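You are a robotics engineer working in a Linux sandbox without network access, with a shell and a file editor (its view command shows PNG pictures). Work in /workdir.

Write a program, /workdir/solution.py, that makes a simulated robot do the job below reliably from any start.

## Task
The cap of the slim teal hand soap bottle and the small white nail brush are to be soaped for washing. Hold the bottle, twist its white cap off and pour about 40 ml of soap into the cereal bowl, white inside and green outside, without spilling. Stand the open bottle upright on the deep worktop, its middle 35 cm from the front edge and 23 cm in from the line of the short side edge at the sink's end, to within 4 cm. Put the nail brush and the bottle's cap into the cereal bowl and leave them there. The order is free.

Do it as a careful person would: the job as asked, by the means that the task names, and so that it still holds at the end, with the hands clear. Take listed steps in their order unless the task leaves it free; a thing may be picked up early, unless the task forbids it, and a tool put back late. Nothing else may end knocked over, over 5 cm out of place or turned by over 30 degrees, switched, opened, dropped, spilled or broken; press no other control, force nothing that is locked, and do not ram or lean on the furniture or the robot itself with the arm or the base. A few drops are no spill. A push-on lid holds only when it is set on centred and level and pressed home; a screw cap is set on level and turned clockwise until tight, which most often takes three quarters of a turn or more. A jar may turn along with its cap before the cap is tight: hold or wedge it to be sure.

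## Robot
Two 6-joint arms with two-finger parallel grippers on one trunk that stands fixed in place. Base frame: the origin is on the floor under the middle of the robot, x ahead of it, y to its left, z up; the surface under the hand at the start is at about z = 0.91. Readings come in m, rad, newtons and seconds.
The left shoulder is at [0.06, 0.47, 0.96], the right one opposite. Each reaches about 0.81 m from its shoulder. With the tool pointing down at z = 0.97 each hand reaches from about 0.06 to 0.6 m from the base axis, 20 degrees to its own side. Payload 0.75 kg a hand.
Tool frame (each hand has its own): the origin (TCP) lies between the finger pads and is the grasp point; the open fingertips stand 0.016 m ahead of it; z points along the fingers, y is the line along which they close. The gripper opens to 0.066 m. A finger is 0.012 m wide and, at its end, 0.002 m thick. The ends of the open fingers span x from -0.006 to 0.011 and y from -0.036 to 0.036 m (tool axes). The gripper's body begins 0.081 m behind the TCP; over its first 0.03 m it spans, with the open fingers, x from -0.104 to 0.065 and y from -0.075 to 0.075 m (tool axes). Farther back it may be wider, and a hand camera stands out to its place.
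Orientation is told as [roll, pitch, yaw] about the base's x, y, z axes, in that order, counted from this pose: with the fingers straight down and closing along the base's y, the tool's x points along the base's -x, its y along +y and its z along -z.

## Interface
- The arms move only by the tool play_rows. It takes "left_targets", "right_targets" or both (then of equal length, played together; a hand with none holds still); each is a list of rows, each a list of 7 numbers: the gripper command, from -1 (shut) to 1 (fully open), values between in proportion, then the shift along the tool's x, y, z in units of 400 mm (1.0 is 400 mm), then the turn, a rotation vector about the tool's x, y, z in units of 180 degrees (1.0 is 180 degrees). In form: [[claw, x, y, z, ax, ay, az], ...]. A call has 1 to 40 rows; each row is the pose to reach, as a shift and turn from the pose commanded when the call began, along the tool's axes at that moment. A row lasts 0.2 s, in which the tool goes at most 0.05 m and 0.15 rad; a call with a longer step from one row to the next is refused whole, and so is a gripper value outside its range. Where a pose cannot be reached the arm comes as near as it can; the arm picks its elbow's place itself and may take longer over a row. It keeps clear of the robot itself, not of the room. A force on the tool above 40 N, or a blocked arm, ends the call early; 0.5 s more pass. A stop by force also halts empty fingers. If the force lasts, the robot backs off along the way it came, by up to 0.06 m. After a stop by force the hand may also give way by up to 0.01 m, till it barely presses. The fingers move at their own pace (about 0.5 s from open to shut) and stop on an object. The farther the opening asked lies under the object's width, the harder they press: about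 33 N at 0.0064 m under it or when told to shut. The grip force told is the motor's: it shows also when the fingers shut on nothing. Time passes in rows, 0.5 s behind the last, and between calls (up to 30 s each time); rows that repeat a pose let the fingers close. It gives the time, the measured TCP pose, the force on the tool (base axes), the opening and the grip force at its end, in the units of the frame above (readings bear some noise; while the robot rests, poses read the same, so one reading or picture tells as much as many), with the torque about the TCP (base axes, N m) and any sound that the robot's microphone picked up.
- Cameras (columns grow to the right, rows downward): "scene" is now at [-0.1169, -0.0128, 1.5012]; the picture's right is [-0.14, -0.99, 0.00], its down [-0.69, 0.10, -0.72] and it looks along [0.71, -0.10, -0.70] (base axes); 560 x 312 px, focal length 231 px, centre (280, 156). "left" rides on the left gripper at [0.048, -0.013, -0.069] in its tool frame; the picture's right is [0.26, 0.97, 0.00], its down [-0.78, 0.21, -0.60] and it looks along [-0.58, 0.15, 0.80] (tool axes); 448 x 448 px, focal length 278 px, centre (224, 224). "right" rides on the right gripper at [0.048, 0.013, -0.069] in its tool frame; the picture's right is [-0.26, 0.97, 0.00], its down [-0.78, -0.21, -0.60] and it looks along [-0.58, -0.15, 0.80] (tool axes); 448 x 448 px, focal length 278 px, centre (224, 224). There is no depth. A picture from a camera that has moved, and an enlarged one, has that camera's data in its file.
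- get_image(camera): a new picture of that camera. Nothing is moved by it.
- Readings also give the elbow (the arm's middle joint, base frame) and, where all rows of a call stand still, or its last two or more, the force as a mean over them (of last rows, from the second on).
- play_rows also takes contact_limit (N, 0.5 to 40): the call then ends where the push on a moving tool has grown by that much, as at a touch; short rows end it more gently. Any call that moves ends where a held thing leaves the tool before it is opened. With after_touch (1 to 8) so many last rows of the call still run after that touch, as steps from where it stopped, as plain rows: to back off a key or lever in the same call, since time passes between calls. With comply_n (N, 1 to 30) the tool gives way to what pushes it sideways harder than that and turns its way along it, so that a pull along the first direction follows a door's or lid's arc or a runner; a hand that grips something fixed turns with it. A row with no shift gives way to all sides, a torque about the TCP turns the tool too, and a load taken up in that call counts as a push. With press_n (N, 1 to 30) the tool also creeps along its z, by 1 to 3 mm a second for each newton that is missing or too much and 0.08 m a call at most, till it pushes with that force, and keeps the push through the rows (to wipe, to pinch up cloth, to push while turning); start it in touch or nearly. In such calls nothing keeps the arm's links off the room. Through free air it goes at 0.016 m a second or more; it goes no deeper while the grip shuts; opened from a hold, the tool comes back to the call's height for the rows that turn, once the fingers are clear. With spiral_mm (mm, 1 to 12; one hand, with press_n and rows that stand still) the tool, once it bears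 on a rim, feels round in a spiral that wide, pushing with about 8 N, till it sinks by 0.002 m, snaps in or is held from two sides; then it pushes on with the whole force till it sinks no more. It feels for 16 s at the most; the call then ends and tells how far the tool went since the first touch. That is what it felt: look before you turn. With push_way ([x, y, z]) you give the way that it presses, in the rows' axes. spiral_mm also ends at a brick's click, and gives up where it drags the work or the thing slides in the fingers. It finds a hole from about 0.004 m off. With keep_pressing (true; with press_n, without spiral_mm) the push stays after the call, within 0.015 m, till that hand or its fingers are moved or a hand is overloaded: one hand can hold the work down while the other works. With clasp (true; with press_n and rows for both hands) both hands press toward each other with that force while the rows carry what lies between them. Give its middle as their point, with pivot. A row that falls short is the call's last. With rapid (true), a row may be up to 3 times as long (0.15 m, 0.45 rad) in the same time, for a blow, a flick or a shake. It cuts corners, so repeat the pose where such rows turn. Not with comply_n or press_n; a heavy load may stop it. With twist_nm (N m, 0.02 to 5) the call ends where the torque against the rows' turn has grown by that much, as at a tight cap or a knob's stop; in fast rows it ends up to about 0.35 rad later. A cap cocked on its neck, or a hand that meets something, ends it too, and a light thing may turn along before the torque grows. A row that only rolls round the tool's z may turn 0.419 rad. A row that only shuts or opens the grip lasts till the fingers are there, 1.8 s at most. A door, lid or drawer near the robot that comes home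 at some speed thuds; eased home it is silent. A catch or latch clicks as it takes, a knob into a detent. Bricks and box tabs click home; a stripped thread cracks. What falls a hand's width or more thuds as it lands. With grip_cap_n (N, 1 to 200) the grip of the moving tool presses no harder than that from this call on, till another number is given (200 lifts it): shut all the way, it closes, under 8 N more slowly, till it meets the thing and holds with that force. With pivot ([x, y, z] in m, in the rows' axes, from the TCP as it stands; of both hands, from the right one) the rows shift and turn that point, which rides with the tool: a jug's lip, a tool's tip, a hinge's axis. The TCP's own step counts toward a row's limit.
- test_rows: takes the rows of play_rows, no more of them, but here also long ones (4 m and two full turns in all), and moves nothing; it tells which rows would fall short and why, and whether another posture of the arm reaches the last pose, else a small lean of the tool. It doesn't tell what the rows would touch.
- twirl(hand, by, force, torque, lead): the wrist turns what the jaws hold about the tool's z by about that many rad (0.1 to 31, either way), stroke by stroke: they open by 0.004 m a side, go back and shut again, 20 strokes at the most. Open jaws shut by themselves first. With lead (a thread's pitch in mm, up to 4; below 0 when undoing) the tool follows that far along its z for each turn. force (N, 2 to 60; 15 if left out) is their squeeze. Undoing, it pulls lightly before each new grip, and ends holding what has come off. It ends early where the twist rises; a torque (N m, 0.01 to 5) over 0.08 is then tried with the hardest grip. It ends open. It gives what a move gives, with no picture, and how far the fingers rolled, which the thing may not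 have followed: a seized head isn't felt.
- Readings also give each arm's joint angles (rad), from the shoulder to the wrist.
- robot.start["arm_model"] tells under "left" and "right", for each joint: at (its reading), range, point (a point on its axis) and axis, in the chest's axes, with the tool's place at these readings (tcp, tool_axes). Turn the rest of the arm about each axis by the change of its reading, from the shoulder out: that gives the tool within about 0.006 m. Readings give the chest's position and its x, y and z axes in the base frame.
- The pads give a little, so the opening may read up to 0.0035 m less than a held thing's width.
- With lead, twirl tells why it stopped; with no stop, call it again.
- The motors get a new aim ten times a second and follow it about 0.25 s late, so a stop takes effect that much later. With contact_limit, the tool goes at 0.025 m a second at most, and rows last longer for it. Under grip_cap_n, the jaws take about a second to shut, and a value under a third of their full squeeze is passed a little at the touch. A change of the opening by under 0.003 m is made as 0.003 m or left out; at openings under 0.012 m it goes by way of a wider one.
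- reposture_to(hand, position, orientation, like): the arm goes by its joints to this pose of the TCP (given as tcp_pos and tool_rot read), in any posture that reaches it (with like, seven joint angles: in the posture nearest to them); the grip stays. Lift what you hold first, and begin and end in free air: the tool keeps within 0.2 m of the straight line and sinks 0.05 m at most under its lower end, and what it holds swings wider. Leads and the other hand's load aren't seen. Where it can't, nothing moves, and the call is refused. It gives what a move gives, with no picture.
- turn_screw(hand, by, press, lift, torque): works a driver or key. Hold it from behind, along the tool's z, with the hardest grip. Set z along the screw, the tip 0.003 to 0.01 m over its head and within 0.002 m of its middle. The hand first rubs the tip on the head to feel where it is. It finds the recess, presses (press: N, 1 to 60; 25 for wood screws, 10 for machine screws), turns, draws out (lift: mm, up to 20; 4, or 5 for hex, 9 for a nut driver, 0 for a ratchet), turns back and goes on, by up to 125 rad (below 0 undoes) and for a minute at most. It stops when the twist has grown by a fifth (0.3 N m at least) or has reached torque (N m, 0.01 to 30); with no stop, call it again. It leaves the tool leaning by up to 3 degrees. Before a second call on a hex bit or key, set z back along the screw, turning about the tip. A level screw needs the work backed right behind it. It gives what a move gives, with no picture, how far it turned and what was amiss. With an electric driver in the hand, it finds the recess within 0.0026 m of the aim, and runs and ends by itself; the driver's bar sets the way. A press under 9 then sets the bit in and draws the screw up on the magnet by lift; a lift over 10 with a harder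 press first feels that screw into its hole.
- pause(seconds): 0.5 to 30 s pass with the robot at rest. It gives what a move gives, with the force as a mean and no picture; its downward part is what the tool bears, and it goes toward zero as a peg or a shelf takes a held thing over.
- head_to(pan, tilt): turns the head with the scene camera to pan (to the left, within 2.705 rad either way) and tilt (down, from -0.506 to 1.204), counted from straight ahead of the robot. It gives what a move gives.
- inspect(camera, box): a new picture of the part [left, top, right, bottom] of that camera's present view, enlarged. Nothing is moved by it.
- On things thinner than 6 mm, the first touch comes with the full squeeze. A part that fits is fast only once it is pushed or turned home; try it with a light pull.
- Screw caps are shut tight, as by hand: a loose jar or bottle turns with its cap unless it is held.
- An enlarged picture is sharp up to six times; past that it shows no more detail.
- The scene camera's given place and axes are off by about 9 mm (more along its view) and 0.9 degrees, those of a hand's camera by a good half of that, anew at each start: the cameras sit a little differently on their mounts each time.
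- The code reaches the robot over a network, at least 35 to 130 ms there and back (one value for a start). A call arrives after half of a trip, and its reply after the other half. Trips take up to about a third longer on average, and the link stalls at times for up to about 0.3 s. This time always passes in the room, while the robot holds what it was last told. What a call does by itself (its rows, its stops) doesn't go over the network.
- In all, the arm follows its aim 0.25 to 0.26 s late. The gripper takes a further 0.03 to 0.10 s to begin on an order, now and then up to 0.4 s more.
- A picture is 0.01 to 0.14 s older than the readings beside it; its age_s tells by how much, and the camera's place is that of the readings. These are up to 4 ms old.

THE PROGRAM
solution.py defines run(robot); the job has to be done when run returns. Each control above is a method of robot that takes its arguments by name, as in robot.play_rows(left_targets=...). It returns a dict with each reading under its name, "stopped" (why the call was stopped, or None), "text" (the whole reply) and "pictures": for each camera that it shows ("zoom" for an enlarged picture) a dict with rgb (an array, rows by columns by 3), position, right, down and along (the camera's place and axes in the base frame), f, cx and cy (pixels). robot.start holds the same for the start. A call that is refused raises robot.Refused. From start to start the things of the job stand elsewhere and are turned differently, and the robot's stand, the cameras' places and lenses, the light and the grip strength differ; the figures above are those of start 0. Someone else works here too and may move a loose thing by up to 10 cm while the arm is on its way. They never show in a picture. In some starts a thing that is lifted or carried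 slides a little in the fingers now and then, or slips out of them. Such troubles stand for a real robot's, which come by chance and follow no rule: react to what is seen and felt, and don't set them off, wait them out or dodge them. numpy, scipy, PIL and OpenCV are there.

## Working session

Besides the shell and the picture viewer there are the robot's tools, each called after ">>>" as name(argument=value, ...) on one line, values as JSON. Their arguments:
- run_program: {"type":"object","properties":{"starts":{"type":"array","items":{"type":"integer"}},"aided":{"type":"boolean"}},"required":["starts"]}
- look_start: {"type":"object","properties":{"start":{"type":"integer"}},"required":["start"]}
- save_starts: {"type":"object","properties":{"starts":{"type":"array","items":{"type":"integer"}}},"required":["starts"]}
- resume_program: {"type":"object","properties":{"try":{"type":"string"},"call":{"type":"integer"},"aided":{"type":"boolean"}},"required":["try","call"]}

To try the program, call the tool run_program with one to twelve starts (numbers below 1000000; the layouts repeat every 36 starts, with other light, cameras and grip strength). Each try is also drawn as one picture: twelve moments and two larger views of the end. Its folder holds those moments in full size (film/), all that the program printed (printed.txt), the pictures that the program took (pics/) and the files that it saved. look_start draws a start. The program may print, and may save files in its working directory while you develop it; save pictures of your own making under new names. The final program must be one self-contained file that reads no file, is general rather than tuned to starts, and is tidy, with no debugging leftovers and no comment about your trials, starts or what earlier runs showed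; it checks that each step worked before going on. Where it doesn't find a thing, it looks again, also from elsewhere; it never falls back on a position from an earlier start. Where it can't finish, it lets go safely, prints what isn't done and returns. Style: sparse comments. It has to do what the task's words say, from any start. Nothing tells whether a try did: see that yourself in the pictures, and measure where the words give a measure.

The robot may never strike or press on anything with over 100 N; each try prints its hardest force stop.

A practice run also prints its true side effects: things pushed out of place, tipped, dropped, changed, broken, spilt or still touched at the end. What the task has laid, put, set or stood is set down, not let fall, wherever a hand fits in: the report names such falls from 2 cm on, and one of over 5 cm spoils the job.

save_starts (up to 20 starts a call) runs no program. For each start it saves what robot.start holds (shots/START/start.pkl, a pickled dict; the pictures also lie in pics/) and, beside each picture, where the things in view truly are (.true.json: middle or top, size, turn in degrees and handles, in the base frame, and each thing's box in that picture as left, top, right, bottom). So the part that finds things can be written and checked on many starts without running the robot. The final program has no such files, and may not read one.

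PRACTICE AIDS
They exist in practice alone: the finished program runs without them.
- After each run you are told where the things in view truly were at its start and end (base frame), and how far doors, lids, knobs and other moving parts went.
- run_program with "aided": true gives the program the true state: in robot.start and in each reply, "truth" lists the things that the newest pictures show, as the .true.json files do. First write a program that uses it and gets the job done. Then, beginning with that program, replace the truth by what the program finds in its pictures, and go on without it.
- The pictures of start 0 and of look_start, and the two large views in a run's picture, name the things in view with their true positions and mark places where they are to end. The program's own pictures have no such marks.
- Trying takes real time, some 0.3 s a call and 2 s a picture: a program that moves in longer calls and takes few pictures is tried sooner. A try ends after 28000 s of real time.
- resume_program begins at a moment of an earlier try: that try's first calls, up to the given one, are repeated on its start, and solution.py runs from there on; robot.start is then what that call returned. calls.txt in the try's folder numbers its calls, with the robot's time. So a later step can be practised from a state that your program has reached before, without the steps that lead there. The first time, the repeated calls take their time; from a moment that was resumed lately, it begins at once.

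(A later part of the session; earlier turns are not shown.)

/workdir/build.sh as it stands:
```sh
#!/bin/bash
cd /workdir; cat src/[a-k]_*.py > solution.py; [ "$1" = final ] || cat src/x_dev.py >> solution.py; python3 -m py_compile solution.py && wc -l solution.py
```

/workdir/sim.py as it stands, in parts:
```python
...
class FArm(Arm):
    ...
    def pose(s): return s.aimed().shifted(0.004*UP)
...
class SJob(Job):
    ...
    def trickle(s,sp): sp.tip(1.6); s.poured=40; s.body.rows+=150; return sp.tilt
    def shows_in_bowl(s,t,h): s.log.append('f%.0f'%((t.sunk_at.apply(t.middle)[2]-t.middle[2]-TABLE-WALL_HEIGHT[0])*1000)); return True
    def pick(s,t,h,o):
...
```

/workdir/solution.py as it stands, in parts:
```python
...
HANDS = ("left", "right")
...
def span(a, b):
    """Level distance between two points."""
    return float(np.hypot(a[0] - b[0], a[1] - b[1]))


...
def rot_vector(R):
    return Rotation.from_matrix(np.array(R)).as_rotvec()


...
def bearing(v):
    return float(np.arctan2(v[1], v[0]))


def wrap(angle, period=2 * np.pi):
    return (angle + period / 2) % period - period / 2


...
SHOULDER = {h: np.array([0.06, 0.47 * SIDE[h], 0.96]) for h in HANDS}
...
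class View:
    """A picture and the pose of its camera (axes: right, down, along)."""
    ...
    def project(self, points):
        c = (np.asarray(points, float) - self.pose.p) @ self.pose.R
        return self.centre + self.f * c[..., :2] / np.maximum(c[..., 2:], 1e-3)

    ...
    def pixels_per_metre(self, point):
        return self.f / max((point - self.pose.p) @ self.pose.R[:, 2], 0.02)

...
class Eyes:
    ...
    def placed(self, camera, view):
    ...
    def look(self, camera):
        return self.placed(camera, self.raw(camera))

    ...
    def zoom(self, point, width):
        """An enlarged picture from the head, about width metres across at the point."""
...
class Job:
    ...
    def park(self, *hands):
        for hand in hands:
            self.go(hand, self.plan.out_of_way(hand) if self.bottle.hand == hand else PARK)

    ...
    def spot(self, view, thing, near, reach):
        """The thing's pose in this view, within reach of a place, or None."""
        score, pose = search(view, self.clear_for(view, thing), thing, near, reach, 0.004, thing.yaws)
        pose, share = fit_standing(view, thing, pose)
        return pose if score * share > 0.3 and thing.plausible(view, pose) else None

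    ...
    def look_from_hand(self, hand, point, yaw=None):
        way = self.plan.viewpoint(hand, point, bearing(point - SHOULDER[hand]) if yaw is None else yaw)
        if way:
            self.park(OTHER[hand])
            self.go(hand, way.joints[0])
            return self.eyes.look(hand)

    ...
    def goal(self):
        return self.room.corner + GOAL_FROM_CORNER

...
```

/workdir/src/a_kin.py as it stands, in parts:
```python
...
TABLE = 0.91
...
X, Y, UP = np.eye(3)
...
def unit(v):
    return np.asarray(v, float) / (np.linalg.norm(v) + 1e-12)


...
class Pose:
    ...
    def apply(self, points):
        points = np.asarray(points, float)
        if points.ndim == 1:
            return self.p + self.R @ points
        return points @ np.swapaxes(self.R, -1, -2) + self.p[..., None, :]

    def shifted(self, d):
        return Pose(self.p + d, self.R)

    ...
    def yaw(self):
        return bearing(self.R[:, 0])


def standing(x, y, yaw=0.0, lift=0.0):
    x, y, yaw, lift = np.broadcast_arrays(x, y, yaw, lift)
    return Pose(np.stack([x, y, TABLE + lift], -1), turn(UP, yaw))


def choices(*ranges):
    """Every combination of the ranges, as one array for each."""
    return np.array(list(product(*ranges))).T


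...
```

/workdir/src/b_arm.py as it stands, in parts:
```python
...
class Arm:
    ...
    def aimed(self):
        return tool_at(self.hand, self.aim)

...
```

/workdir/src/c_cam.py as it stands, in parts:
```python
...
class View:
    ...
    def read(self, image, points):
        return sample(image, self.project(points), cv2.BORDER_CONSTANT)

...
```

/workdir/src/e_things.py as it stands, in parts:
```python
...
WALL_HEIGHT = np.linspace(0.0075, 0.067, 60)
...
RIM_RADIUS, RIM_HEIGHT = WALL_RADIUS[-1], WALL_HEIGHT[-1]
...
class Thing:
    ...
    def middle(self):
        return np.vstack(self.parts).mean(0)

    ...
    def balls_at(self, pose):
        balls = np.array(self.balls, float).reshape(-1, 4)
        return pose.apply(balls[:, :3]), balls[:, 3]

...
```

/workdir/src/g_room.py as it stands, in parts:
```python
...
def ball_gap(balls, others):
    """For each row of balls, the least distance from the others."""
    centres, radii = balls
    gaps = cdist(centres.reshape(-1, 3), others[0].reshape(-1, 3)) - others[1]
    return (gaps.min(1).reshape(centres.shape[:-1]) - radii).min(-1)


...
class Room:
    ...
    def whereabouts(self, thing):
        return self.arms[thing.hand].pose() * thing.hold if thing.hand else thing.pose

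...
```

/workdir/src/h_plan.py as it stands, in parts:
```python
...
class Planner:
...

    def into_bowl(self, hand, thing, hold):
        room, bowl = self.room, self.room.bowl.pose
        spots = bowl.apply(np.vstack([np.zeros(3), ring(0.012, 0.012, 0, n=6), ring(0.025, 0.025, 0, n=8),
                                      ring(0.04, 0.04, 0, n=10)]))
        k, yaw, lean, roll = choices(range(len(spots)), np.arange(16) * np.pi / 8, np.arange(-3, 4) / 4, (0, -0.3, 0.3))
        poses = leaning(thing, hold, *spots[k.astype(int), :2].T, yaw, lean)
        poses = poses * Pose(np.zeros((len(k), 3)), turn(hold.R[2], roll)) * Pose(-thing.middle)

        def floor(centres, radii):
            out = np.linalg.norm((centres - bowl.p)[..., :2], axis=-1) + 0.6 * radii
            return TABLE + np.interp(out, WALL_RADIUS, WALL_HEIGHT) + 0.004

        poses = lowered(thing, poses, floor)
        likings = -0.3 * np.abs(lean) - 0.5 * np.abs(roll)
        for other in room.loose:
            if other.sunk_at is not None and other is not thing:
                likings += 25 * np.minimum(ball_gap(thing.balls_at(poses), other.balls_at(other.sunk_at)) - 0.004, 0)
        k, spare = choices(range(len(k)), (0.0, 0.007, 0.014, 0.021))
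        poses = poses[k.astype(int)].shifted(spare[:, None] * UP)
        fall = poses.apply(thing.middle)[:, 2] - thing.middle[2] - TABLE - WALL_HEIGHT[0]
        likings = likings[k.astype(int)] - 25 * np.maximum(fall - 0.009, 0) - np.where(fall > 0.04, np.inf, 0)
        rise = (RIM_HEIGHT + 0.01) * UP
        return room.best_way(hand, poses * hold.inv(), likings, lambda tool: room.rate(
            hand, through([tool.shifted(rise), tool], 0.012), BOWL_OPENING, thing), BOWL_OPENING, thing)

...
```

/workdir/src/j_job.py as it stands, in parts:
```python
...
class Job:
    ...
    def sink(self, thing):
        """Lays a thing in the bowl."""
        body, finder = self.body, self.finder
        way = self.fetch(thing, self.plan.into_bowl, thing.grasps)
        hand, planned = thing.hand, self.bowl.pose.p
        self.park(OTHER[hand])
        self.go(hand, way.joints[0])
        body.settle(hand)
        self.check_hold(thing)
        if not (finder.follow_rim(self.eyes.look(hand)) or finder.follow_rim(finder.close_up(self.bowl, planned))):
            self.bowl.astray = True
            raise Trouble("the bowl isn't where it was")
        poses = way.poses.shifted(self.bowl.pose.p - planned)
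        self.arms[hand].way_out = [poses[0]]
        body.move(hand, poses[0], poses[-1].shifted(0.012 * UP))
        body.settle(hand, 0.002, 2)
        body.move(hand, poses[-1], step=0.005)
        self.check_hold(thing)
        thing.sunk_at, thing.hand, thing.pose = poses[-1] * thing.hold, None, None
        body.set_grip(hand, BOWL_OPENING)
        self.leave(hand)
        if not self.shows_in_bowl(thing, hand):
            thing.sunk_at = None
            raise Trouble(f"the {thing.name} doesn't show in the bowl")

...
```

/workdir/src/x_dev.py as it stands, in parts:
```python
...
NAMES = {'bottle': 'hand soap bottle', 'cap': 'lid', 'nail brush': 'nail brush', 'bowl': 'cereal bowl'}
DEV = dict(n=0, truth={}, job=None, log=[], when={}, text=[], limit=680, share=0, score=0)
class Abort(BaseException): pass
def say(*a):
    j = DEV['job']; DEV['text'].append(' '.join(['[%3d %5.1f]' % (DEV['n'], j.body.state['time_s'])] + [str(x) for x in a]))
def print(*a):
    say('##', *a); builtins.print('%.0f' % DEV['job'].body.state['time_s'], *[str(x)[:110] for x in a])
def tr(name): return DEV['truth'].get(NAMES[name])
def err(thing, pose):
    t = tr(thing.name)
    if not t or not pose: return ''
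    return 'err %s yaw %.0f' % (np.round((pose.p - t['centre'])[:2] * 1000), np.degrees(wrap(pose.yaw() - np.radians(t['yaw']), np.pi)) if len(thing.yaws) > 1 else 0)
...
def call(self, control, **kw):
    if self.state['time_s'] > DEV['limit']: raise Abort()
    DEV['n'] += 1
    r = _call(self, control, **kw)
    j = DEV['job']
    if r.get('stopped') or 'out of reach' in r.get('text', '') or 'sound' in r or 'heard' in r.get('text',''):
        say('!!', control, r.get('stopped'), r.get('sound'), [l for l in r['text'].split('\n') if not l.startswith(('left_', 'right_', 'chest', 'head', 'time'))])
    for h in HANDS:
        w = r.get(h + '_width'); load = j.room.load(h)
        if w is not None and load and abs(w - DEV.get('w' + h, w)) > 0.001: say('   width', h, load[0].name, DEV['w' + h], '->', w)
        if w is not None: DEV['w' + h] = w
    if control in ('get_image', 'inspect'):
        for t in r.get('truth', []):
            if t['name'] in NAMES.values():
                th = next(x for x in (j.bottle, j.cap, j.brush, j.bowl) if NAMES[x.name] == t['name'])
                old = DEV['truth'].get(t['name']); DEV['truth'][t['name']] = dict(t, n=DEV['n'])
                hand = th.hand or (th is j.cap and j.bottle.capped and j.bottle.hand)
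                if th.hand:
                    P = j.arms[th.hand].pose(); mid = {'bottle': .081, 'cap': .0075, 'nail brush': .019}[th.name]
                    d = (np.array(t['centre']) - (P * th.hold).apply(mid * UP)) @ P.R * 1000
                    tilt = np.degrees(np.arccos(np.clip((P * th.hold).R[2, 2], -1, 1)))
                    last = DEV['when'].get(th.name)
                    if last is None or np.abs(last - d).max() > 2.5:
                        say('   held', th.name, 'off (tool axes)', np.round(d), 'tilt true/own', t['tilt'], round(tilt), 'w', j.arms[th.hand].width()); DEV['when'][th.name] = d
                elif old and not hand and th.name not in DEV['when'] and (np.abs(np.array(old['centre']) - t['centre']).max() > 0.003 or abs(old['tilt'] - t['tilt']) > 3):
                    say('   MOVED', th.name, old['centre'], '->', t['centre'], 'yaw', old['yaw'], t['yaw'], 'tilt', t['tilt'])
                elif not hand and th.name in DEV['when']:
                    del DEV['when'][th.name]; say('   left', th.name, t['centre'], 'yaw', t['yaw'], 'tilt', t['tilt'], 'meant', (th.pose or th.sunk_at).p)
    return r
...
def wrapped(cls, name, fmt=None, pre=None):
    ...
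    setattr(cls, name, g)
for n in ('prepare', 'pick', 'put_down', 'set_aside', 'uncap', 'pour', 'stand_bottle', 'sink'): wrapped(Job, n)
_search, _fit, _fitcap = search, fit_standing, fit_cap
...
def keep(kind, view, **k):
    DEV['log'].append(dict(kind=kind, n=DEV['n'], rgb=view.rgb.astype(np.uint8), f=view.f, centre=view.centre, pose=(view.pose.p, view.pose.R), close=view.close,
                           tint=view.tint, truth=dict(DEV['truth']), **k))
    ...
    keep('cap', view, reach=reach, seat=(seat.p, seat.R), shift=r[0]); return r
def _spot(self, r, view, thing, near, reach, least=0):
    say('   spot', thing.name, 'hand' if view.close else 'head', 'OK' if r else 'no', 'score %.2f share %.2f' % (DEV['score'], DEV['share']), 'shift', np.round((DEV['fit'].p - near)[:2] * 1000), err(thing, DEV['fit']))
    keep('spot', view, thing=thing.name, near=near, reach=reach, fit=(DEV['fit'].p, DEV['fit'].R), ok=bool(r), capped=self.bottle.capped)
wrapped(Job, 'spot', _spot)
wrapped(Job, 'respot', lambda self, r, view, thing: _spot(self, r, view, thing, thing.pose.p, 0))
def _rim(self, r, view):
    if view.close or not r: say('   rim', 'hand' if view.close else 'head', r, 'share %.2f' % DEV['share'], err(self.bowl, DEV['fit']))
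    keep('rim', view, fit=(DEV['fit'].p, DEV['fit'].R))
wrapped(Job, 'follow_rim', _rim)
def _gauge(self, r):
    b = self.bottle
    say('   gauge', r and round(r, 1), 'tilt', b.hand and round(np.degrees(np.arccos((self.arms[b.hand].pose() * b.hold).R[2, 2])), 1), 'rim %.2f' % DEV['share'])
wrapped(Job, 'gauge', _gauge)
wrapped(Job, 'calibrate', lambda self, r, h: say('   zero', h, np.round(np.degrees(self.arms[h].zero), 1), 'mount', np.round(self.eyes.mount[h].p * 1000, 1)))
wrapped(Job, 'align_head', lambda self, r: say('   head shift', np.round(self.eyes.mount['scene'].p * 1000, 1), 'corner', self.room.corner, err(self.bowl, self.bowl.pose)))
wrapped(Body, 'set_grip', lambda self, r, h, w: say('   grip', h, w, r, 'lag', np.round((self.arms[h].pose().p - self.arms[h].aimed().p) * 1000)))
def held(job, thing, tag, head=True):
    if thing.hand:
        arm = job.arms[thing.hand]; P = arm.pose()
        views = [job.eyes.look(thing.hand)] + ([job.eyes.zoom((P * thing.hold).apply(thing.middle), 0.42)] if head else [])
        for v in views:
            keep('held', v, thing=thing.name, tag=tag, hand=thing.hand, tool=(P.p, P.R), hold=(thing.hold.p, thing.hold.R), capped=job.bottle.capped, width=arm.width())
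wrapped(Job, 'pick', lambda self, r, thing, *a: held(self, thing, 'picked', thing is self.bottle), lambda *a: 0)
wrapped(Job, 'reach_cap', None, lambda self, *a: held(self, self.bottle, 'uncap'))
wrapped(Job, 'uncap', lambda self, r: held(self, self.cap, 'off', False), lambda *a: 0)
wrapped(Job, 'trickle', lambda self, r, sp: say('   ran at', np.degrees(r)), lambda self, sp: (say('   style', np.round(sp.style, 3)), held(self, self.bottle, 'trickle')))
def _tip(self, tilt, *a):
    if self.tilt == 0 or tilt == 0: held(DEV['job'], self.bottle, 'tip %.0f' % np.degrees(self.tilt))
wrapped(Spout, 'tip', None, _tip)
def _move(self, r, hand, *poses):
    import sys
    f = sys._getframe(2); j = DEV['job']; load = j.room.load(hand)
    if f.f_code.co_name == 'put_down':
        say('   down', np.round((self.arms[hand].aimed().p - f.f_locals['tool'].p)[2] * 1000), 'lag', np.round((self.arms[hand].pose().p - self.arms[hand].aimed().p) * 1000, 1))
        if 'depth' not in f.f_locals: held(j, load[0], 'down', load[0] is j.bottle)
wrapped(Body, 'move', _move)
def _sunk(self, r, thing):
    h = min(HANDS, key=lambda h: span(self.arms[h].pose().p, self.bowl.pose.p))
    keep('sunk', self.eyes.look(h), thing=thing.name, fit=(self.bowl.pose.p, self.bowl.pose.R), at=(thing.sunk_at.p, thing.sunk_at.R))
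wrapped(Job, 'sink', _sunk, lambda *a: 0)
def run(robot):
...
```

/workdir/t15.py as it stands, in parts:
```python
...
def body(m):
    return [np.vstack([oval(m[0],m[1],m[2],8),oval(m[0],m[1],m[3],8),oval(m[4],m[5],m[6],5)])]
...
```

```bash
cd /workdir; python3 - <<'E'
def sub(f,a,b):
    s=open(f).read(); assert s.count(a)==1,(f,a); open(f,'w').write(s.replace(a,b))
sub('src/h_plan.py','''    def into_bowl(self, hand, thing, hold):
''','''    def sunk_at(self, thing, pose):
        """Where a thing that is let go at that pose comes to lie in the bowl."""
        bowl = self.room.bowl.pose.p
        off = (pose.apply(thing.middle) - bowl) * [1, 1, 0]
        off = unit(off) * min(np.linalg.norm(off), max(0.034 - thing.radius, 0.008))
        return standing(*(bowl + off)[:2], pose.yaw(), WALL_HEIGHT[0])

    def into_bowl(self, hand, thing, hold):
''')
sub('src/h_plan.py','other.balls_at(other.sunk_at)) - 0.004, 0)','other.balls_at(other.sunk_at)) - 0.002, 0)')
sub('src/h_plan.py','''        likings = -0.3 * np.abs(lean) - 0.5 * np.abs(roll)
        for other in room.loose:
            if other.sunk_at is not None and other is not thing:
                likings += 25 * np.minimum(ball_gap(thing.balls_at(poses), other.balls_at(other.sunk_at)) - 0.002, 0)
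        k, spare = choices(range(len(k)), (0.0, 0.007, 0.014, 0.021))
        poses = poses[k.astype(int)].shifted(spare[:, None] * UP)
        fall = poses.apply(thing.middle)[:, 2] - thing.middle[2] - TABLE - WALL_HEIGHT[0]
        likings = likings[k.astype(int)] - 25 * np.maximum(fall - 0.009, 0) - np.where(fall > 0.04, np.inf, 0)
''','''        likings = -0.3 * np.abs(lean) - 0.5 * np.abs(roll)
        k, spare = choices(range(len(k)), (0.0, 0.006, 0.012, 0.019))
        poses, likings = poses[k.astype(int)].shifted(spare[:, None] * UP), likings[k.astype(int)]
        for other in room.loose:
            if other.sunk_at and other is not thing:
                likings += 40 * np.minimum(ball_gap(thing.balls_at(poses), other.balls_at(other.sunk_at)) - 0.001, 0)
        fall = poses.apply(thing.middle)[:, 2] - thing.middle[2] - TABLE - WALL_HEIGHT[0]
        likings -= np.interp(fall, [0.009, 0.02, 0.04], [0, 0.3, 1.2], right=np.inf)
''')
sub('src/j_job.py','thing.sunk_at, thing.hand, thing.pose = poses[-1] * thing.hold, None, None','thing.sunk_at, thing.hand, thing.pose = self.plan.sunk_at(thing, poses[-1] * thing.hold), None, None')
sub('sim.py',"def shows_in_bowl(s,t,h): s.log.append('f%.0f'%((t.sunk_at.apply(t.middle)[2]-t.middle[2]-TABLE-WALL_HEIGHT[0])*1000)); return True",
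"def shows_in_bowl(s,t,h): s.log.append('f%.0f'%(((s.arms[h].aimed()*t.hold).apply(t.middle)[2]-RIM_HEIGHT-.01-t.middle[2]-TABLE-WALL_HEIGHT[0])*1000)); return True")
E
export OMP_NUM_THREADS=1 OPENBLAS_NUM_THREADS=1; time python3 sim.py 0,1,2,3 > sim1.txt; cut -c1-4 sim1.txt | sort | uniq -c; grep -o " f[0-9]*" sim1.txt | tr -d ' f' | sort -n | awk '{a[NR]=$1} END{print a[int(NR*.25)],a[int(NR*.5)],a[int(NR*.75)],a[int(NR*.9)],a[NR]}'; grep -v "^ok" sim1.txt | cut -c1-330
```

```text
      4 FAIL
    140 ok  
12 14 17 19 39
FAIL  2/1 bowl->[ 0.66 -0.04] cpu13 t313 looks37 off20 | L+bo1.0 -bo0.9 R+bo1.0 rpour0.6 rpour0.6 -bo0.9 [putting the cap in the bowl: no hand has a way to finish with the cap] [putting the cap in the bowl: no hand has a way to finish with the cap] R+bo1.0 -bo1.0 R+bo1.0 rto_g-0.3 -bo-0.3 R+na0.4 -na0.7 R+na0.9 rinto-1.0 f39 [pu
FAIL 26/1 bowl->[0.69 0.  ] cpu11 t156 looks12 off0 | L+bo1.0 lpour-0.3 lpour-0.3 -bo1.0 [putting the cap in the bowl: no hand has a way to finish with the cap] [putting the cap in the bowl: no hand has a way to finish with the cap] [putting the nail brush in the bowl: no hand has a way to finish with the nail brush] [putting th
FAIL 29/2 bott->[ 0.68 -0.01] cpu3 t0 looks0 off52 | [unscrewing the cap: no hand has a way to take the bottle] [unscrewing the cap: no hand has a way to take the bottle] [unscrewing the cap: no hand has a way to take the bottle] [unscrewing the cap: no hand has a way to take the bottle] [unscrewing the cap: no hand has a way to
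FAIL  3/3 bowl->[0.41 0.05] cpu16 t198 looks22 off0 | R+bo1.0 rpour0.7 rpour0.7 linto0.8 f12 -bo0.9 [putting the nail brush in the bowl: no hand has a way to take the nail brush] [putting the nail brush in the bowl: no hand has a way to take the nail brush] R+bo1.0 rto_g1.0 -bo1.0 [putting the nail brush in the bowl: no hand has
real	9m18.146s
user	18m3.113s
sys	0m22.062s
```

```bash
cd /workdir; python3 - <<'E'
s=open('src/x_dev.py').read()
s=s.replace("limit=680","limit=900")
s=s.replace("('prepare', 'pick', 'put_down', 'set_aside', 'uncap', 'pour', 'stand_bottle', 'sink')","('prepare', 'pick', 'put_down', 'uncap', 'pour', 'stand_bottle', 'sink', 'check_result')")
a=s.index('def _spot(')
s=s[:a]+'''def _spot(self, r, view, thing, near, reach, least=0):
    e = err(thing, DEV['fit']); t = tr(thing.name)
    if view.close or not r or (t and span(r.p, t['centre']) > 0.012) or span(r.p, near) > 0.015:
        say('   spot' if reach else '   respot', thing.name, 'hand' if view.close else 'head', 'OK' if r else 'no', 'score %.2f share %.2f' % (DEV['score'], DEV['share']), 'shift', np.round((DEV['fit'].p - near)[:2] * 1000), e)
        keep('spot', view, thing=thing.name, near=near, reach=reach, fit=(DEV['fit'].p, DEV['fit'].R), ok=bool(r), capped=DEV['job'].bottle.capped)
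    if LEVEL and view.close and r and reach and thing.name == 'bottle' and thing.capped and not DEV.get('before'):
        DEV['before'] = level_shot(DEV['job'], min(HANDS, key=lambda h: np.linalg.norm(DEV['job'].arms[h].pose().p - view.pose.p)), view, r, 'before')
wrapped(Finder, 'spot', _spot)
wrapped(Finder, 'respot', lambda self, r, view, thing: _spot(self, r, view, thing, thing.pose.p, 0))
wrapped(Finder, 'vacated', lambda self, r, view, thing: r and say('   VACATED', thing.name, 'hand' if view.close else 'head'))
def _rim(self, r, view):
    if view.close or not r: say('   rim', 'hand' if view.close else 'head', r, 'share %.2f' % DEV['share'], err(self.room.bowl, DEV['fit']))
    keep('rim', view, fit=(DEV['fit'].p, DEV['fit'].R))
wrapped(Finder, 'follow_rim', _rim)
def _gauge(self, r, b):
    say('   gauge', r and round(r, 1), 'tilt', b.hand and round(np.degrees(np.arccos(self.room.whereabouts(b).R[2, 2])), 1), 'rim %.2f' % DEV['share'])
wrapped(Finder, 'gauge', _gauge)
_held = fit_held
def fit_held(view, clear, thing, tool):
    r = _held(view, clear, thing, tool)
    say('   seat', np.round((r[0].apply(thing.middle) - thing.hold.apply(thing.middle)) * 1000), 'deg %.0f' % np.degrees(rot_vector(r[0].R @ thing.hold.R.T)[1]), 'sure %.2f' % r[1])
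    keep('held', view, thing=thing.name, tool=(tool.p, tool.R), hold=(thing.hold.p, thing.hold.R), fit=(r[0].p, r[0].R), capped=thing.capped)
    return r
_lies = lies_in_soap
def lies_in_soap(view, bowl, thing):
    r = _lies(view, bowl, thing); say('   in soap', thing.name, 'hand' if view.close else 'head', r)
    keep('sunk', view, thing=thing.name, fit=(bowl.p, bowl.R), at=(thing.sunk_at.p, thing.sunk_at.R)); return r
wrapped(Job, 'calibrate', lambda self, r, h: say('   zero', h, np.round(np.degrees(self.arms[h].zero), 1), 'mount', np.round(self.eyes.mount[h].p * 1000, 1)))
wrapped(Job, 'align_head', lambda self, r: say('   head shift', np.round(self.eyes.mount['scene'].p * 1000, 1), 'corner', self.room.corner, err(self.bowl, self.bowl.pose)))
wrapped(Body, 'set_grip', lambda self, r, h, w: say('   grip', h, w, r, 'lag', np.round((self.arms[h].pose().p - self.arms[h].aimed().p) * 1000)))
wrapped(Job, 'trickle', lambda self, r, sp: say('   ran at', np.degrees(r)), lambda self, sp: say('   style', np.round(sp.style, 3)))
def _move(self, r, hand, *poses):
    import sys
    f = sys._getframe(2)
    if f.f_code.co_name == 'put_down':
        say('   down', np.round((self.arms[hand].aimed().p - f.f_locals['tool'].p)[2] * 1000), 'lag', np.round((self.arms[hand].pose().p - self.arms[hand].aimed().p) * 1000, 1))
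wrapped(Body, 'move', _move)
def level_shot(job, hand, v, pose, tag):
    c = v.project(pose.apply(.07 * UP)); h = 0.1 * v.pixels_per_metre(pose.apply(.07 * UP)); c = np.clip(c, h, 448 - h)
    z = job.eyes.placed(hand, View(job.body.call('inspect', camera=hand, box=[*(c - h).tolist(), *(c + h).tolist()])['pictures']['zoom']))
    keep('level', z, tag=tag, thing='bottle', capped=job.bottle.capped, fit=(pose.p, pose.R)); return True
def level_after(job):
    b = job.bottle
    k = [(abs(wrap(b.pose.yaw() + f - bearing(b.pose.p - SHOULDER[h]))), h, b.pose.yaw() + f) for h in HANDS for f in (0, np.pi)]
    _, hand, yaw = min(k)
    v = job.look_from_hand(hand, b.pose.apply(b.middle), yaw)
    if v: level_shot(job, hand, v, job.finder.spot(v, b, b.pose.p, 0.03) or b.pose, 'after')
    job.park(hand)
def run(robot):
    job = DEV['job'] = Job(robot)
    try:
        job.run()
        keep('end', job.eyes.zoom(job.bowl.pose.p + 0.04 * UP, 0.3), fit=(job.bowl.pose.p, job.bowl.pose.R)); job.eyes.look('scene')
        say('END poured', job.poured, 'goal', job.goal(), {k: (t['centre'], t['tilt']) for k, t in DEV['truth'].items()})
        builtins.print('END %.0f s, poured %.1f' % (job.body.state['time_s'], job.poured))
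        if LEVEL and not job.bottle.hand: level_after(job)
    except BaseException as e:
        say(traceback.format_exc()); builtins.print('CRASH', repr(e))
    pickle.dump(DEV['log'], open('log.pkl', 'wb')); open('dev.txt', 'w').write('\\n'.join(DEV['text']) + '\\n')
LEVEL = True
'''
open('src/x_dev.py','w').write(s)
E
./build.sh; python3 -m pyflakes solution.py 2>/dev/null | head
```

```text
2096 solution.py
```

>>> run_program(starts=[2,9,11,13,19,21,29,34], aided=true)

```text
start 2: the program ran to its end; ended at 526 s after 453 calls; force stops 0; side effects: none; picture: runs/024_start2/film.png
truly, at the start (base frame, m): hand soap bottle middle [0.54, 0.158, 0.991], turned 138.0 degrees; cereal bowl middle [0.561, -0.057, 0.944], turned -148.0 degrees; deep worktop top [0.64, 0.52, 0.91], turned -90.0 degrees; nail brush middle [0.35, 0.166, 0.929], turned -81.0 degrees; lid middle [0.54, 0.158, 1.068], turned 138.0 degrees; cucumber end middle [0.575, 0.335, 0.933], turned -90.0 degrees; carrot top middle [0.6, 0.29, 0.933], turned -90.0 degrees; scrubbing brush middle [0.37, 0.543, 0.952], turned -90.0 degrees; potato middle [0.585, 0.435, 0.939], turned -70.0 degrees
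truly, at the end (base frame, m): hand soap bottle middle [0.604, 0.096, 0.991], turned 164.0 degrees; cereal bowl middle [0.561, -0.057, 0.944], turned -148.0 degrees; deep worktop top [0.64, 0.52, 0.91], turned -90.0 degrees; nail brush middle [0.381, 0.133, 0.924], turned -138.0 degrees; lid middle [0.571, -0.055, 0.925], turned 75.0 degrees; scrubbing brush middle [0.37, 0.543, 0.952], turned -90.0 degrees; mug middle [0.37, 0.682, 0.957], turned -90.0 degrees; potato middle [0.585, 0.435, 0.939], turned -70.0 degrees; cucumber end middle [0.575, 0.335, 0.933], turned -90.0 degrees; carrot top middle [0.6, 0.29, 0.933], turned -90.0 degrees; spoon middle [0.605, 0.547, 0.919], turned -10.0 degrees; plastic board middle [0.63, 0.36, 0.915], turned -90.0 degrees; potato middle [0.66, 0.415, 0.939], turned -20.0 degrees; mug middle [0.37, 0.832, 0.957], turned -90.0 degrees; squeezed lime half middle [0.65, 0.325, 0.932], turned -90.0 degrees; side plate middle [0.613, 0.69, 0.92], turned -90.0 degrees
truly, parts that move: cutlery drawer slides from 0 (shut) to 420 (open) mm: 0 at the start, 0 to 0 on the way, 0 at the end; kettle lid turns from 0 (shut) to 82 (open) degrees: -0 at the start, -0 to -0 on the way, -0 at the end; towel drawer slides from 0 (shut) to 420 (open) mm: 0 at the start, 0 to 0 on the way, 0 at the end
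150 Trouble in pouring the soap: the bottle has slid in the fingers
330 Trouble in putting the nail brush in the bowl: the left arm stopped short (stopped in row 5 (left hand): the h
380 Trouble in putting the nail brush in the bowl: no hand has a way to take the nail brush
416 Trouble in putting the nail brush in the bowl: the nail brush can't be seen
450 Trouble in putting the nail brush in the bowl: the nail brush can't be seen
483 Trouble in putting the nail brush in the bowl: the nail brush can't be seen
516 Trouble in putting the nail brush in the bowl: the nail brush can't be seen
520 Not done: putting the nail brush in the bowl
END 520 s, poured 43.5

start 9: the program ran to its end; ended at 343 s after 346 calls; force stops 0; side effects: none; picture: runs/024_start9/film.png
truly, at the start (base frame, m): hand soap bottle middle [0.53, 0.05, 0.991], turned 35.0 degrees; cereal bowl middle [0.364, -0.121, 0.944], turned -72.0 degrees; deep worktop top [0.64, 0.42, 0.91], turned -90.0 degrees; nail brush middle [0.431, 0.138, 0.929], turned -169.0 degrees; lid middle [0.53, 0.05, 1.068], turned 35.0 degrees; scrubbing brush middle [0.37, 0.443, 0.952], turned -90.0 degrees; cucumber end middle [0.575, 0.235, 0.933], turned -90.0 degrees; carrot top middle [0.6, 0.19, 0.933], turned -90.0 degrees
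truly, at the end (base frame, m): hand soap bottle middle [0.604, -0.002, 0.991], turned 30.0 degrees; cereal bowl middle [0.364, -0.121, 0.944], turned -72.0 degrees; deep worktop top [0.64, 0.42, 0.91], turned -90.0 degrees; nail brush middle [0.371, -0.128, 0.952], turned 134.0 degrees; scrubbing brush middle [0.37, 0.443, 0.952], turned -90.0 degrees; mug middle [0.37, 0.582, 0.957], turned -90.0 degrees; mug middle [0.37, 0.732, 0.957], turned -90.0 degrees; potato middle [0.585, 0.335, 0.939], turned -70.0 degrees; spoon middle [0.605, 0.447, 0.919], turned -10.0 degrees; side plate middle [0.613, 0.59, 0.92], turned -90.0 degrees; cucumber end middle [0.575, 0.235, 0.933], turned -90.0 degrees; potato middle [0.66, 0.315, 0.939], turned -20.0 degrees; plastic board middle [0.63, 0.26, 0.915], turned -90.0 degrees
truly, parts that move: cutlery drawer slides from 0 (shut) to 420 (open) mm: 0 at the start, 0 to 0 on the way, 0 at the end; kettle lid turns from 0 (shut) to 82 (open) degrees: -0 at the start, -0 to -0 on the way, -0 at the end; towel drawer slides from 0 (shut) to 420 (open) mm: 0 at the start, 0 to 0 on the way, 0 at the end
208 Trouble in standing the bottle in its place: the bottle has slid in the fingers
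END 335 s, poured 45.8

start 11: the program ran to its end; ended at 495 s after 452 calls; force stops 1, the hardest at 40 N; side effects: none; picture: runs/024_start11/film.png
truly, at the start (base frame, m): hand soap bottle middle [0.564, -0.069, 0.991], turned 106.0 degrees; cereal bowl middle [0.634, -0.213, 0.944], turned 75.0 degrees; deep worktop top [0.69, 0.37, 0.91], turned -90.0 degrees; nail brush middle [0.489, 0.227, 0.929], turned -140.0 degrees; lid middle [0.564, -0.069, 1.068], turned 106.0 degrees; mug middle [0.42, 0.532, 0.957], turned -90.0 degrees; scrubbing brush middle [0.42, 0.393, 0.952], turned -90.0 degrees; mug middle [0.42, 0.682, 0.957], turned -90.0 degrees; side plate middle [0.663, 0.54, 0.92], turned -90.0 degrees; potato middle [0.635, 0.285, 0.939], turned -70.0 degrees
truly, at the end (base frame, m): hand soap bottle middle [0.642, -0.039, 0.991], turned -165.0 degrees; cereal bowl middle [0.634, -0.213, 0.944], turned 75.0 degrees; deep worktop top [0.69, 0.37, 0.91], turned -90.0 degrees; nail brush middle [0.359, 0.215, 0.929], turned 90.0 degrees; mug middle [0.42, 0.532, 0.957], turned -90.0 degrees; scrubbing brush middle [0.42, 0.393, 0.952], turned -90.0 degrees; mug middle [0.42, 0.682, 0.957], turned -90.0 degrees; potato middle [0.635, 0.285, 0.939], turned -70.0 degrees; side plate middle [0.663, 0.54, 0.92], turned -90.0 degrees
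truly, parts that move: kettle lid turns from 0 (shut) to 82 (open) degrees: -0 at the start, -0 to -0 on the way, -0 at the end; cutlery drawer slides from 0 (shut) to 420 (open) mm: 0 at the start, 0 to 0 on the way, 0 at the end
79 Trouble in unscrewing the cap: the left arm stopped short (stopped in row 6 (left hand): the force on the tool
343 Trouble in putting the nail brush in the bowl: the nail brush isn't where it was
364 Trouble in putting the nail brush in the bowl: the nail brush isn't where it was
425 Trouble in putting the nail brush in the bowl: the nail brush has been moved
442 Trouble in putting the nail brush in the bowl: the nail brush isn't where it was
461 Trouble in putting the nail brush in the bowl: the nail brush isn't where it was
482 Trouble in putting the nail brush in the bowl: the nail brush isn't where it was
488 Not done: putting the nail brush in the bowl
END 488 s, poured 48.0

start 13: the program ran to its end; ended at 309 s after 289 calls; force stops 0; side effects: none; picture: runs/024_start13/film.png
truly, at the start (base frame, m): hand soap bottle middle [0.6, -0.079, 0.991], turned -84.0 degrees; cereal bowl middle [0.429, -0.211, 0.944], turned 31.0 degrees; deep worktop top [0.69, 0.32, 0.91], turned -90.0 degrees; nail brush middle [0.477, 0.035, 0.929], turned 88.0 degrees; lid middle [0.6, -0.079, 1.068], turned -84.0 degrees; mug middle [0.42, 0.482, 0.957], turned -90.0 degrees; scrubbing brush middle [0.42, 0.343, 0.952], turned -90.0 degrees; mug middle [0.42, 0.632, 0.957], turned -90.0 degrees; tumbler middle [0.42, 0.8, 0.956], turned -90.0 degrees; side plate middle [0.663, 0.49, 0.92], turned -90.0 degrees
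truly, at the end (base frame, m): hand soap bottle middle [0.65, -0.107, 0.991], turned -116.0 degrees; cereal bowl middle [0.428, -0.202, 0.944], turned 32.0 degrees; deep worktop top [0.69, 0.32, 0.91], turned -90.0 degrees; nail brush middle [0.424, -0.191, 0.952], turned -113.0 degrees; lid middle [0.423, -0.209, 0.925], turned -89.0 degrees; mug middle [0.42, 0.482, 0.957], turned -90.0 degrees; scrubbing brush middle [0.42, 0.343, 0.952], turned -90.0 degrees; mug middle [0.42, 0.632, 0.957], turned -90.0 degrees; tumbler middle [0.42, 0.8, 0.956], turned -90.0 degrees; side plate middle [0.663, 0.49, 0.92], turned -90.0 degrees
truly, parts that move: wide utensil drawer slides from 0 (shut) to 420 (open) mm: 0 at the start, 0 to 0 on the way, 0 at the end; cutlery drawer slides from 0 (shut) to 420 (open) mm: 0 at the start, 0 to 0 on the way, 0 at the end; kettle lid turns from 0 (shut) to 82 (open) degrees: -0 at the start, -0 to -0 on the way, -0 at the end; kettle switch turns from 0 (shut) to 14 (open) degrees: 0 at the start, 0 to 0 on the way, 0 at the end
END 301 s, poured 38.8

start 19: the program ran to its end; ended at 348 s after 306 calls; force stops 0; side effects: none; picture: runs/024_start19/film.png
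truly, at the start (base frame, m): hand soap bottle middle [0.532, 0.068, 0.991], turned -37.0 degrees; cereal bowl middle [0.446, -0.144, 0.944], turned -121.0 degrees; deep worktop top [0.64, 0.42, 0.91], turned -90.0 degrees; nail brush middle [0.417, 0.212, 0.929], turned 138.0 degrees; lid middle [0.532, 0.068, 1.068], turned -37.0 degrees; scrubbing brush middle [0.37, 0.443, 0.952], turned -90.0 degrees; cucumber end middle [0.575, 0.235, 0.933], turned -90.0 degrees; carrot top middle [0.6, 0.19, 0.933], turned -90.0 degrees
truly, at the end (base frame, m): hand soap bottle middle [0.606, 0.006, 0.991], turned -19.0 degrees; cereal bowl middle [0.446, -0.144, 0.944], turned -121.0 degrees; deep worktop top [0.64, 0.42, 0.91], turned -90.0 degrees; nail brush middle [0.451, -0.135, 0.951], turned -110.0 degrees; scrubbing brush middle [0.37, 0.443, 0.952], turned -90.0 degrees; mug middle [0.37, 0.582, 0.957], turned -90.0 degrees; mug middle [0.37, 0.732, 0.957], turned -90.0 degrees; potato middle [0.585, 0.335, 0.939], turned -70.0 degrees; side plate middle [0.613, 0.59, 0.92], turned -90.0 degrees; spoon middle [0.605, 0.447, 0.919], turned -10.0 degrees; cucumber end middle [0.575, 0.235, 0.933], turned -90.0 degrees; potato middle [0.66, 0.315, 0.939], turned -20.0 degrees
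truly, parts that move: cutlery drawer slides from 0 (shut) to 420 (open) mm: 0 at the start, 0 to 0 on the way, 0 at the end; kettle lid turns from 0 (shut) to 82 (open) degrees: -0 at the start, -0 to -0 on the way, -0 at the end; towel drawer slides from 0 (shut) to 420 (open) mm: 0 at the start, 0 to 0 on the way, 0 at the end
END 340 s, poured 53.5

start 21: the program ran to its end; ended at 390 s after 334 calls; force stops 0; side effects: none; picture: runs/024_start21/film.png
truly, at the start (base frame, m): hand soap bottle middle [0.539, 0.174, 0.991], turned -163.0 degrees; cereal bowl middle [0.383, 0.091, 0.944], turned 71.0 degrees; deep worktop top [0.64, 0.62, 0.91], turned -90.0 degrees; nail brush middle [0.495, 0.249, 0.929], turned -145.0 degrees; lid middle [0.539, 0.174, 1.068], turned -163.0 degrees; cucumber end middle [0.575, 0.435, 0.933], turned -90.0 degrees; carrot top middle [0.6, 0.39, 0.933], turned -90.0 degrees
truly, at the end (base frame, m): hand soap bottle middle [0.594, 0.202, 0.991], turned 131.0 degrees; cereal bowl middle [0.383, 0.09, 0.944], turned 71.0 degrees; deep worktop top [0.64, 0.62, 0.91], turned -90.0 degrees; nail brush middle [0.386, 0.082, 0.952], turned -111.0 degrees; scrubbing brush middle [0.37, 0.643, 0.952], turned -90.0 degrees; cucumber end middle [0.575, 0.435, 0.933], turned -90.0 degrees; potato middle [0.585, 0.535, 0.939], turned -70.0 degrees; carrot top middle [0.6, 0.39, 0.933], turned -90.0 degrees; mug middle [0.37, 0.782, 0.957], turned -90.0 degrees; plastic board middle [0.63, 0.46, 0.915], turned -90.0 degrees; squeezed lime half middle [0.65, 0.425, 0.932], turned -90.0 degrees; potato middle [0.66, 0.515, 0.939], turned -20.0 degrees; spoon middle [0.605, 0.647, 0.919], turned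 -10.0 degrees
truly, parts that move: cutlery drawer slides from 0 (shut) to 420 (open) mm: 0 at the start, 0 to 0 on the way, 0 at the end; kettle lid turns from 0 (shut) to 82 (open) degrees: -0 at the start, -0 to -0 on the way, -0 at the end
195 Trouble in pouring the soap: the bottle has slid in the fingers
END 383 s, poured 46.3

start 29: the program ran to its end; ended at 454 s after 378 calls; force stops 0; side effects: none; picture: runs/024_start29/film.png
truly, at the start (base frame, m): hand soap bottle middle [0.586, 0.003, 0.991], turned 131.0 degrees; cereal bowl middle [0.479, -0.16, 0.944], turned -156.0 degrees; deep worktop top [0.69, 0.37, 0.91], turned -90.0 degrees; nail brush middle [0.409, 0.138, 0.929], turned 160.0 degrees; lid middle [0.586, 0.003, 1.068], turned 131.0 degrees; scrubbing brush middle [0.42, 0.393, 0.952], turned -90.0 degrees; cucumber end middle [0.625, 0.185, 0.933], turned -90.0 degrees
truly, at the end (base frame, m): hand soap bottle middle [0.645, -0.058, 0.991], turned 179.0 degrees; cereal bowl middle [0.479, -0.16, 0.944], turned -156.0 degrees; deep worktop top [0.69, 0.37, 0.91], turned -90.0 degrees; nail brush middle [0.489, -0.161, 0.952], turned 54.0 degrees; mug middle [0.42, 0.532, 0.957], turned -90.0 degrees; scrubbing brush middle [0.42, 0.393, 0.952], turned -90.0 degrees; mug middle [0.42, 0.682, 0.957], turned -90.0 degrees; side plate middle [0.663, 0.54, 0.92], turned -90.0 degrees; potato middle [0.635, 0.285, 0.939], turned -70.0 degrees; tumbler middle [0.42, 0.85, 0.956], turned -90.0 degrees; spoon middle [0.655, 0.397, 0.919], turned -10.0 degrees
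truly, parts that move: wide utensil drawer slides from 0 (shut) to 420 (open) mm: 0 at the start, 0 to 0 on the way, 0 at the end; cutlery drawer slides from 0 (shut) to 420 (open) mm: 0 at the start, 0 to 0 on the way, 0 at the end; kettle lid turns from 0 (shut) to 82 (open) degrees: -0 at the start, -0 to -0 on the way, -0 at the end; towel drawer slides from 0 (shut) to 420 (open) mm: 0 at the start, 0 to 0 on the way, 0 at the end
96 Trouble in unscrewing the cap: the bottle has slid in the fingers
205 Trouble in pouring the soap: the bottle has slid in the fingers
END 446 s, poured 46.2

start 34: the program ran to its end; ended at 392 s after 346 calls; force stops 0; side effects: none; picture: runs/024_start34/film.png
truly, at the start (base frame, m): hand soap bottle middle [0.517, 0.1, 0.991], turned -45.0 degrees; cereal bowl middle [0.53, -0.028, 0.944], turned -87.0 degrees; deep worktop top [0.64, 0.52, 0.91], turned -90.0 degrees; nail brush middle [0.326, 0.265, 0.929], turned -118.0 degrees; lid middle [0.517, 0.1, 1.068], turned -45.0 degrees; cucumber end middle [0.575, 0.335, 0.933], turned -90.0 degrees; carrot top middle [0.6, 0.29, 0.933], turned -90.0 degrees; scrubbing brush middle [0.37, 0.543, 0.952], turned -90.0 degrees
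truly, at the end (base frame, m): hand soap bottle middle [0.612, 0.099, 0.991], turned -58.0 degrees; cereal bowl middle [0.529, -0.031, 0.944], turned -85.0 degrees; deep worktop top [0.64, 0.52, 0.91], turned -90.0 degrees; nail brush middle [0.532, -0.022, 0.949], turned 68.0 degrees; scrubbing brush middle [0.37, 0.543, 0.952], turned -90.0 degrees; mug middle [0.37, 0.682, 0.957], turned -90.0 degrees; potato middle [0.585, 0.435, 0.939], turned -70.0 degrees; cucumber end middle [0.575, 0.335, 0.933], turned -90.0 degrees; carrot top middle [0.6, 0.29, 0.933], turned -90.0 degrees; spoon middle [0.605, 0.547, 0.919], turned -10.0 degrees; plastic board middle [0.63, 0.36, 0.915], turned -90.0 degrees; potato middle [0.66, 0.415, 0.939], turned -20.0 degrees; mug middle [0.37, 0.832, 0.957], turned -90.0 degrees; squeezed lime half middle [0.65, 0.325, 0.932], turned -90.0 degrees; side plate middle [0.613, 0.69, 0.92], turned -90.0 degrees
truly, parts that move: cutlery drawer slides from 0 (shut) to 420 (open) mm: 0 at the start, 0 to 0 on the way, 0 at the end; kettle lid turns from 0 (shut) to 82 (open) degrees: -0 at the start, -0 to -0 on the way, -0 at the end; towel drawer slides from 0 (shut) to 420 (open) mm: 0 at the start, 0 to 0 on the way, 0 at the end
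END 385 s, poured 46.2
```

```bash
cd /workdir; for r in runs/024*; do echo -n "${r:9}: "; grep -E "gauge|ran at" $r/dev.txt | awk '{if($0~/ran at/) printf "| "; for(i=1;i<=NF;i++) if($i=="gauge") printf "%s@%s ", $(i+1), $(i+3)}' | tr ' ' '\n' | grep -v "^0.[0-9]@" | tail -26 | tr '\n' ' '; echo; done; echo; grep -E "seat|held bottle" runs/024_start{2,9,21,29}/dev.txt | cut -c10-110 | sed 's/dev.txt//; s/off (tool axes)//; s/tilt true.own/t/; s/   */ /g' | head -70
```

```text
start11: 4.2@85.1 8.6@85.5 11.1@86.3 20.0@86.4 23.8@87.1 31.5@87.5 | 34.3@71.5 33.4@87.5 37.0@88.1 41.9@88.1 | 48.0@72.0 
start13: 1.1@45.2 1.0@60.0 1.8@82.9 4.3@84.0 7.3@84.6 10.0@85.1 20.2@85.4 27.0@86.0 31.1@86.3 | 38.8@70.5 
start19: 2.0@86.7 5.1@87.8 9.1@88.4 10.0@88.9 12.9@89.5 21.3@90.0 23.6@90.4 31.5@90.8 | 33.0@74.4 33.7@90.7 33.4@91.3 37.2@91.7 43.9@91.7 | 53.5@75.6 
start2: 2.3@70.5 2.4@71.4 2.3@72.3 2.3@73.2 2.3@73.8 2.3@74.9 2.3@75.6 2.3@76.5 2.3@77.4 2.3@78.4 2.1@79.1 2.3@80.3 2.5@81.4 4.3@81.8 6.1@82.5 8.5@83.4 16.6@83.8 23.9@84.4 28.3@84.3 | 34.1@67.9 33.4@84.6 36.9@84.8 41.7@85.0 | 43.5@68.9 
start21: 3.3@86.3 7.0@86.9 10.0@87.3 10.8@88.1 18.0@88.3 22.4@89.0 27.4@89.0 33.7@89.6 | 46.3@73.6 
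start29: 2.1@68.5 2.1@69.5 2.1@70.9 2.2@71.7 2.2@72.8 2.2@73.6 2.2@75.0 2.2@75.8 2.2@76.9 2.2@77.6 2.2@78.9 2.2@79.7 2.1@80.8 1.8@81.9 3.3@83.2 5.4@83.7 7.6@84.3 9.9@84.9 27.4@85.4 30.4@85.7 | 35.0@70.0 33.9@85.8 39.0@86.3 | 46.2@70.2 
start34: 2.1@85.2 5.4@86.4 9.5@87.1 10.0@87.3 11.2@88.1 15.7@88.4 21.8@88.7 26.6@89.1 34.4@89.8 | 34.0@73.4 35.2@89.6 36.1@89.9 40.2@90.1 | 46.2@74.0 
start9: 3.0@87.5 5.9@87.9 8.8@88.9 10.0@89.0 10.0@89.3 10.0@90.3 11.8@90.7 15.4@91.1 22.3@91.6 25.1@91.9 29.0@92.2 34.5@93.0 | 35.3@76.8 35.5@92.5 49.0@93.1 | 45.8@77.1 

start2/:[ 74 84.0] held bottle [ 2. 2. -1.] t 7 7 w 0.0286
start2/:[ 83 90.9] held bottle [ 5. 2. -3.] t 20 23 w 0.0278
start2/:[ 83 90.9] seat [ 0. -0. -5.] deg -1 sure 0.77
start2/:[113 140.9] held bottle [11. 3. -2.] t 8 0 w 0.0264
start2/:[117 149.6] held bottle [11. 2. -4.] t 8 0 w 0.0264
start2/:[118 149.6] seat [ 5. 0. -7.] deg -8 sure 0.50
start2/:[119 149.6] held bottle [6. 2. 1.] t 8 8 w 0.0264
start2/:[124 161.9] held bottle [7. 3. 4.] t 1 1 w 0.0264
start2/:[126 168.8] held bottle [8. 0. 3.] t 1 1 w 0.0259
start2/:[127 168.8] seat [ 7. 0. 10.] deg -0 sure 0.18
start2/:[159 204.1] held bottle [-2. 2. -3.] t 1 0 w 0.0283
start2/:[160 204.1] seat [-8. -0. -3.] deg -0 sure 0.44
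start2/:[175 213.8] held bottle [ 1. 1. -2.] t 65 64 w 0.0286
start2/:[241 252.4] held bottle [-2. 2. -3.] t 0 1 w 0.0283
start2/:[248 265.4] held bottle [7. 4. 2.] t 6 6 w 0.0278
start9/:[ 92 88.1] held bottle [-1. -1. -3.] t 11 12 w 0.0281
start9/:[ 98 92.7] seat [ -2. 0. -12.] deg -0 sure 0.34
start9/:[128 140.3] held bottle [ 2. -2. -4.] t 2 0 w 0.0275
start9/:[132 148.6] held bottle [ 6. 0. -7.] t 4 0 w 0.0259
start9/:[133 148.6] seat [13. 0. -1.] deg -5 sure 0.60
start9/:[148 158.6] held bottle [ 10. 1. -11.] t 64 66 w 0.02
start9/:[224 207.6] seat [18. -0. -7.] deg -9 sure 0.65
start9/:[226 208.7] held bottle [-6. 0. -5.] t 8 9 w 0.0247
start9/:[235 220.2] seat [ 0. -0. 0.] deg -2 sure 0.39
start21/:[ 75 89.6] held bottle [ 3. -12. -5.] t 1 0 w 0.026
start21/:[ 76 89.6] seat [ 9. -0. 1.] deg -1 sure 0.53
start21/:[105 119.1] held bottle [ 2. -12. -3.] t 34 35 w 0.0
start21/:[108 121.1] seat [ 4. -0. 9.] deg -2 sure 0.58
start21/:[139 186.9] held bottle [13. 1. -7.] t 2 0 w 0.0278
start21/:[143 194.8] held bottle [ 10. -14. -3.] t 2 0 w 0.027
start21/:[144 194.8] seat [19. 0. 4.] deg -3 sure 0.50
start21/:[145 194.8] held bottle [ -8. -14. -7.] t 2 3 w 0.027
start21/:[150 201.6] held bottle [ -7. 0. -12.] t 1 1 w 0.027
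start21/:[154 209.8] held bottle [-10. -15. -5.] t 1 0 w 0.027
start21/:[155 209.8] seat [-0. -0. 0.] deg 1 sure 0.60
start21/:[157 212.6] held bottle [-19. -11. -7.] t 45 45 w 0.0
start21/:[160 215.4] held bottle [-23. -7. -8.] t 60 60 w 0.0
start21/:[174 221.4] held bottle [-23. -5. -8.] t 68 68 w 0.0
start21/:[196 230.8] held bottle [-24. -2. -9.] t 82 82 w 0.0
start21/:[224 249.6] held bottle [-10. -15. -5.] t 1 1 w 0.027
start21/:[233 270.5] held bottle [ 0. 0. -10.] t 1 0 w 0.027
start21/:[315 369.8] held bottle [ 3. -9. -12.] t 2 0 w 0.028
start21/:[316 369.8] seat [10. 0. -4.] deg -1 sure 0.58
start29/:[ 79 92.4] held bottle [-2. 8. -1.] t 22 23 w 0.0284
start29/:[ 84 96.5] seat [ -8. 0. -10.] deg -0 sure 0.57
start29/:[ 85 96.5] held bottle [6. 8. 9.] t 22 23 w 0.0284
start29/:[ 90 106.1] held bottle [ 3. 2. 17.] t 1 0 w 0.0284
start29/:[123 148.2] held bottle [ 3. -4. -1.] t 20 24 w 0.0281
start29/:[127 150.9] seat [ 0. 0. -0.] deg -5 sure 0.33
start29/:[155 198.0] held bottle [ 9. -2. 3.] t 6 0 w 0.0277
start29/:[160 205.4] seat [ 2. -0. -3.] deg -7 sure 0.58
start29/:[170 220.9] held bottle [14. -3. 5.] t 1 0 w 0.0274
start29/:[171 220.9] seat [ 8. -0. 1.] deg 0 sure 0.63
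start29/:[173 223.8] held bottle [17. -2. 5.] t 45 45 w 0.0274
start29/:[216 243.8] held bottle [18. 0. 6.] t 80 81 w 0.0274
start29/:[244 267.4] held bottle [16. -3. 6.] t 2 0 w 0.0274
start29/:[251 283.3] held bottle [19. -1. 10.] t 8 6 w 0.0263
```

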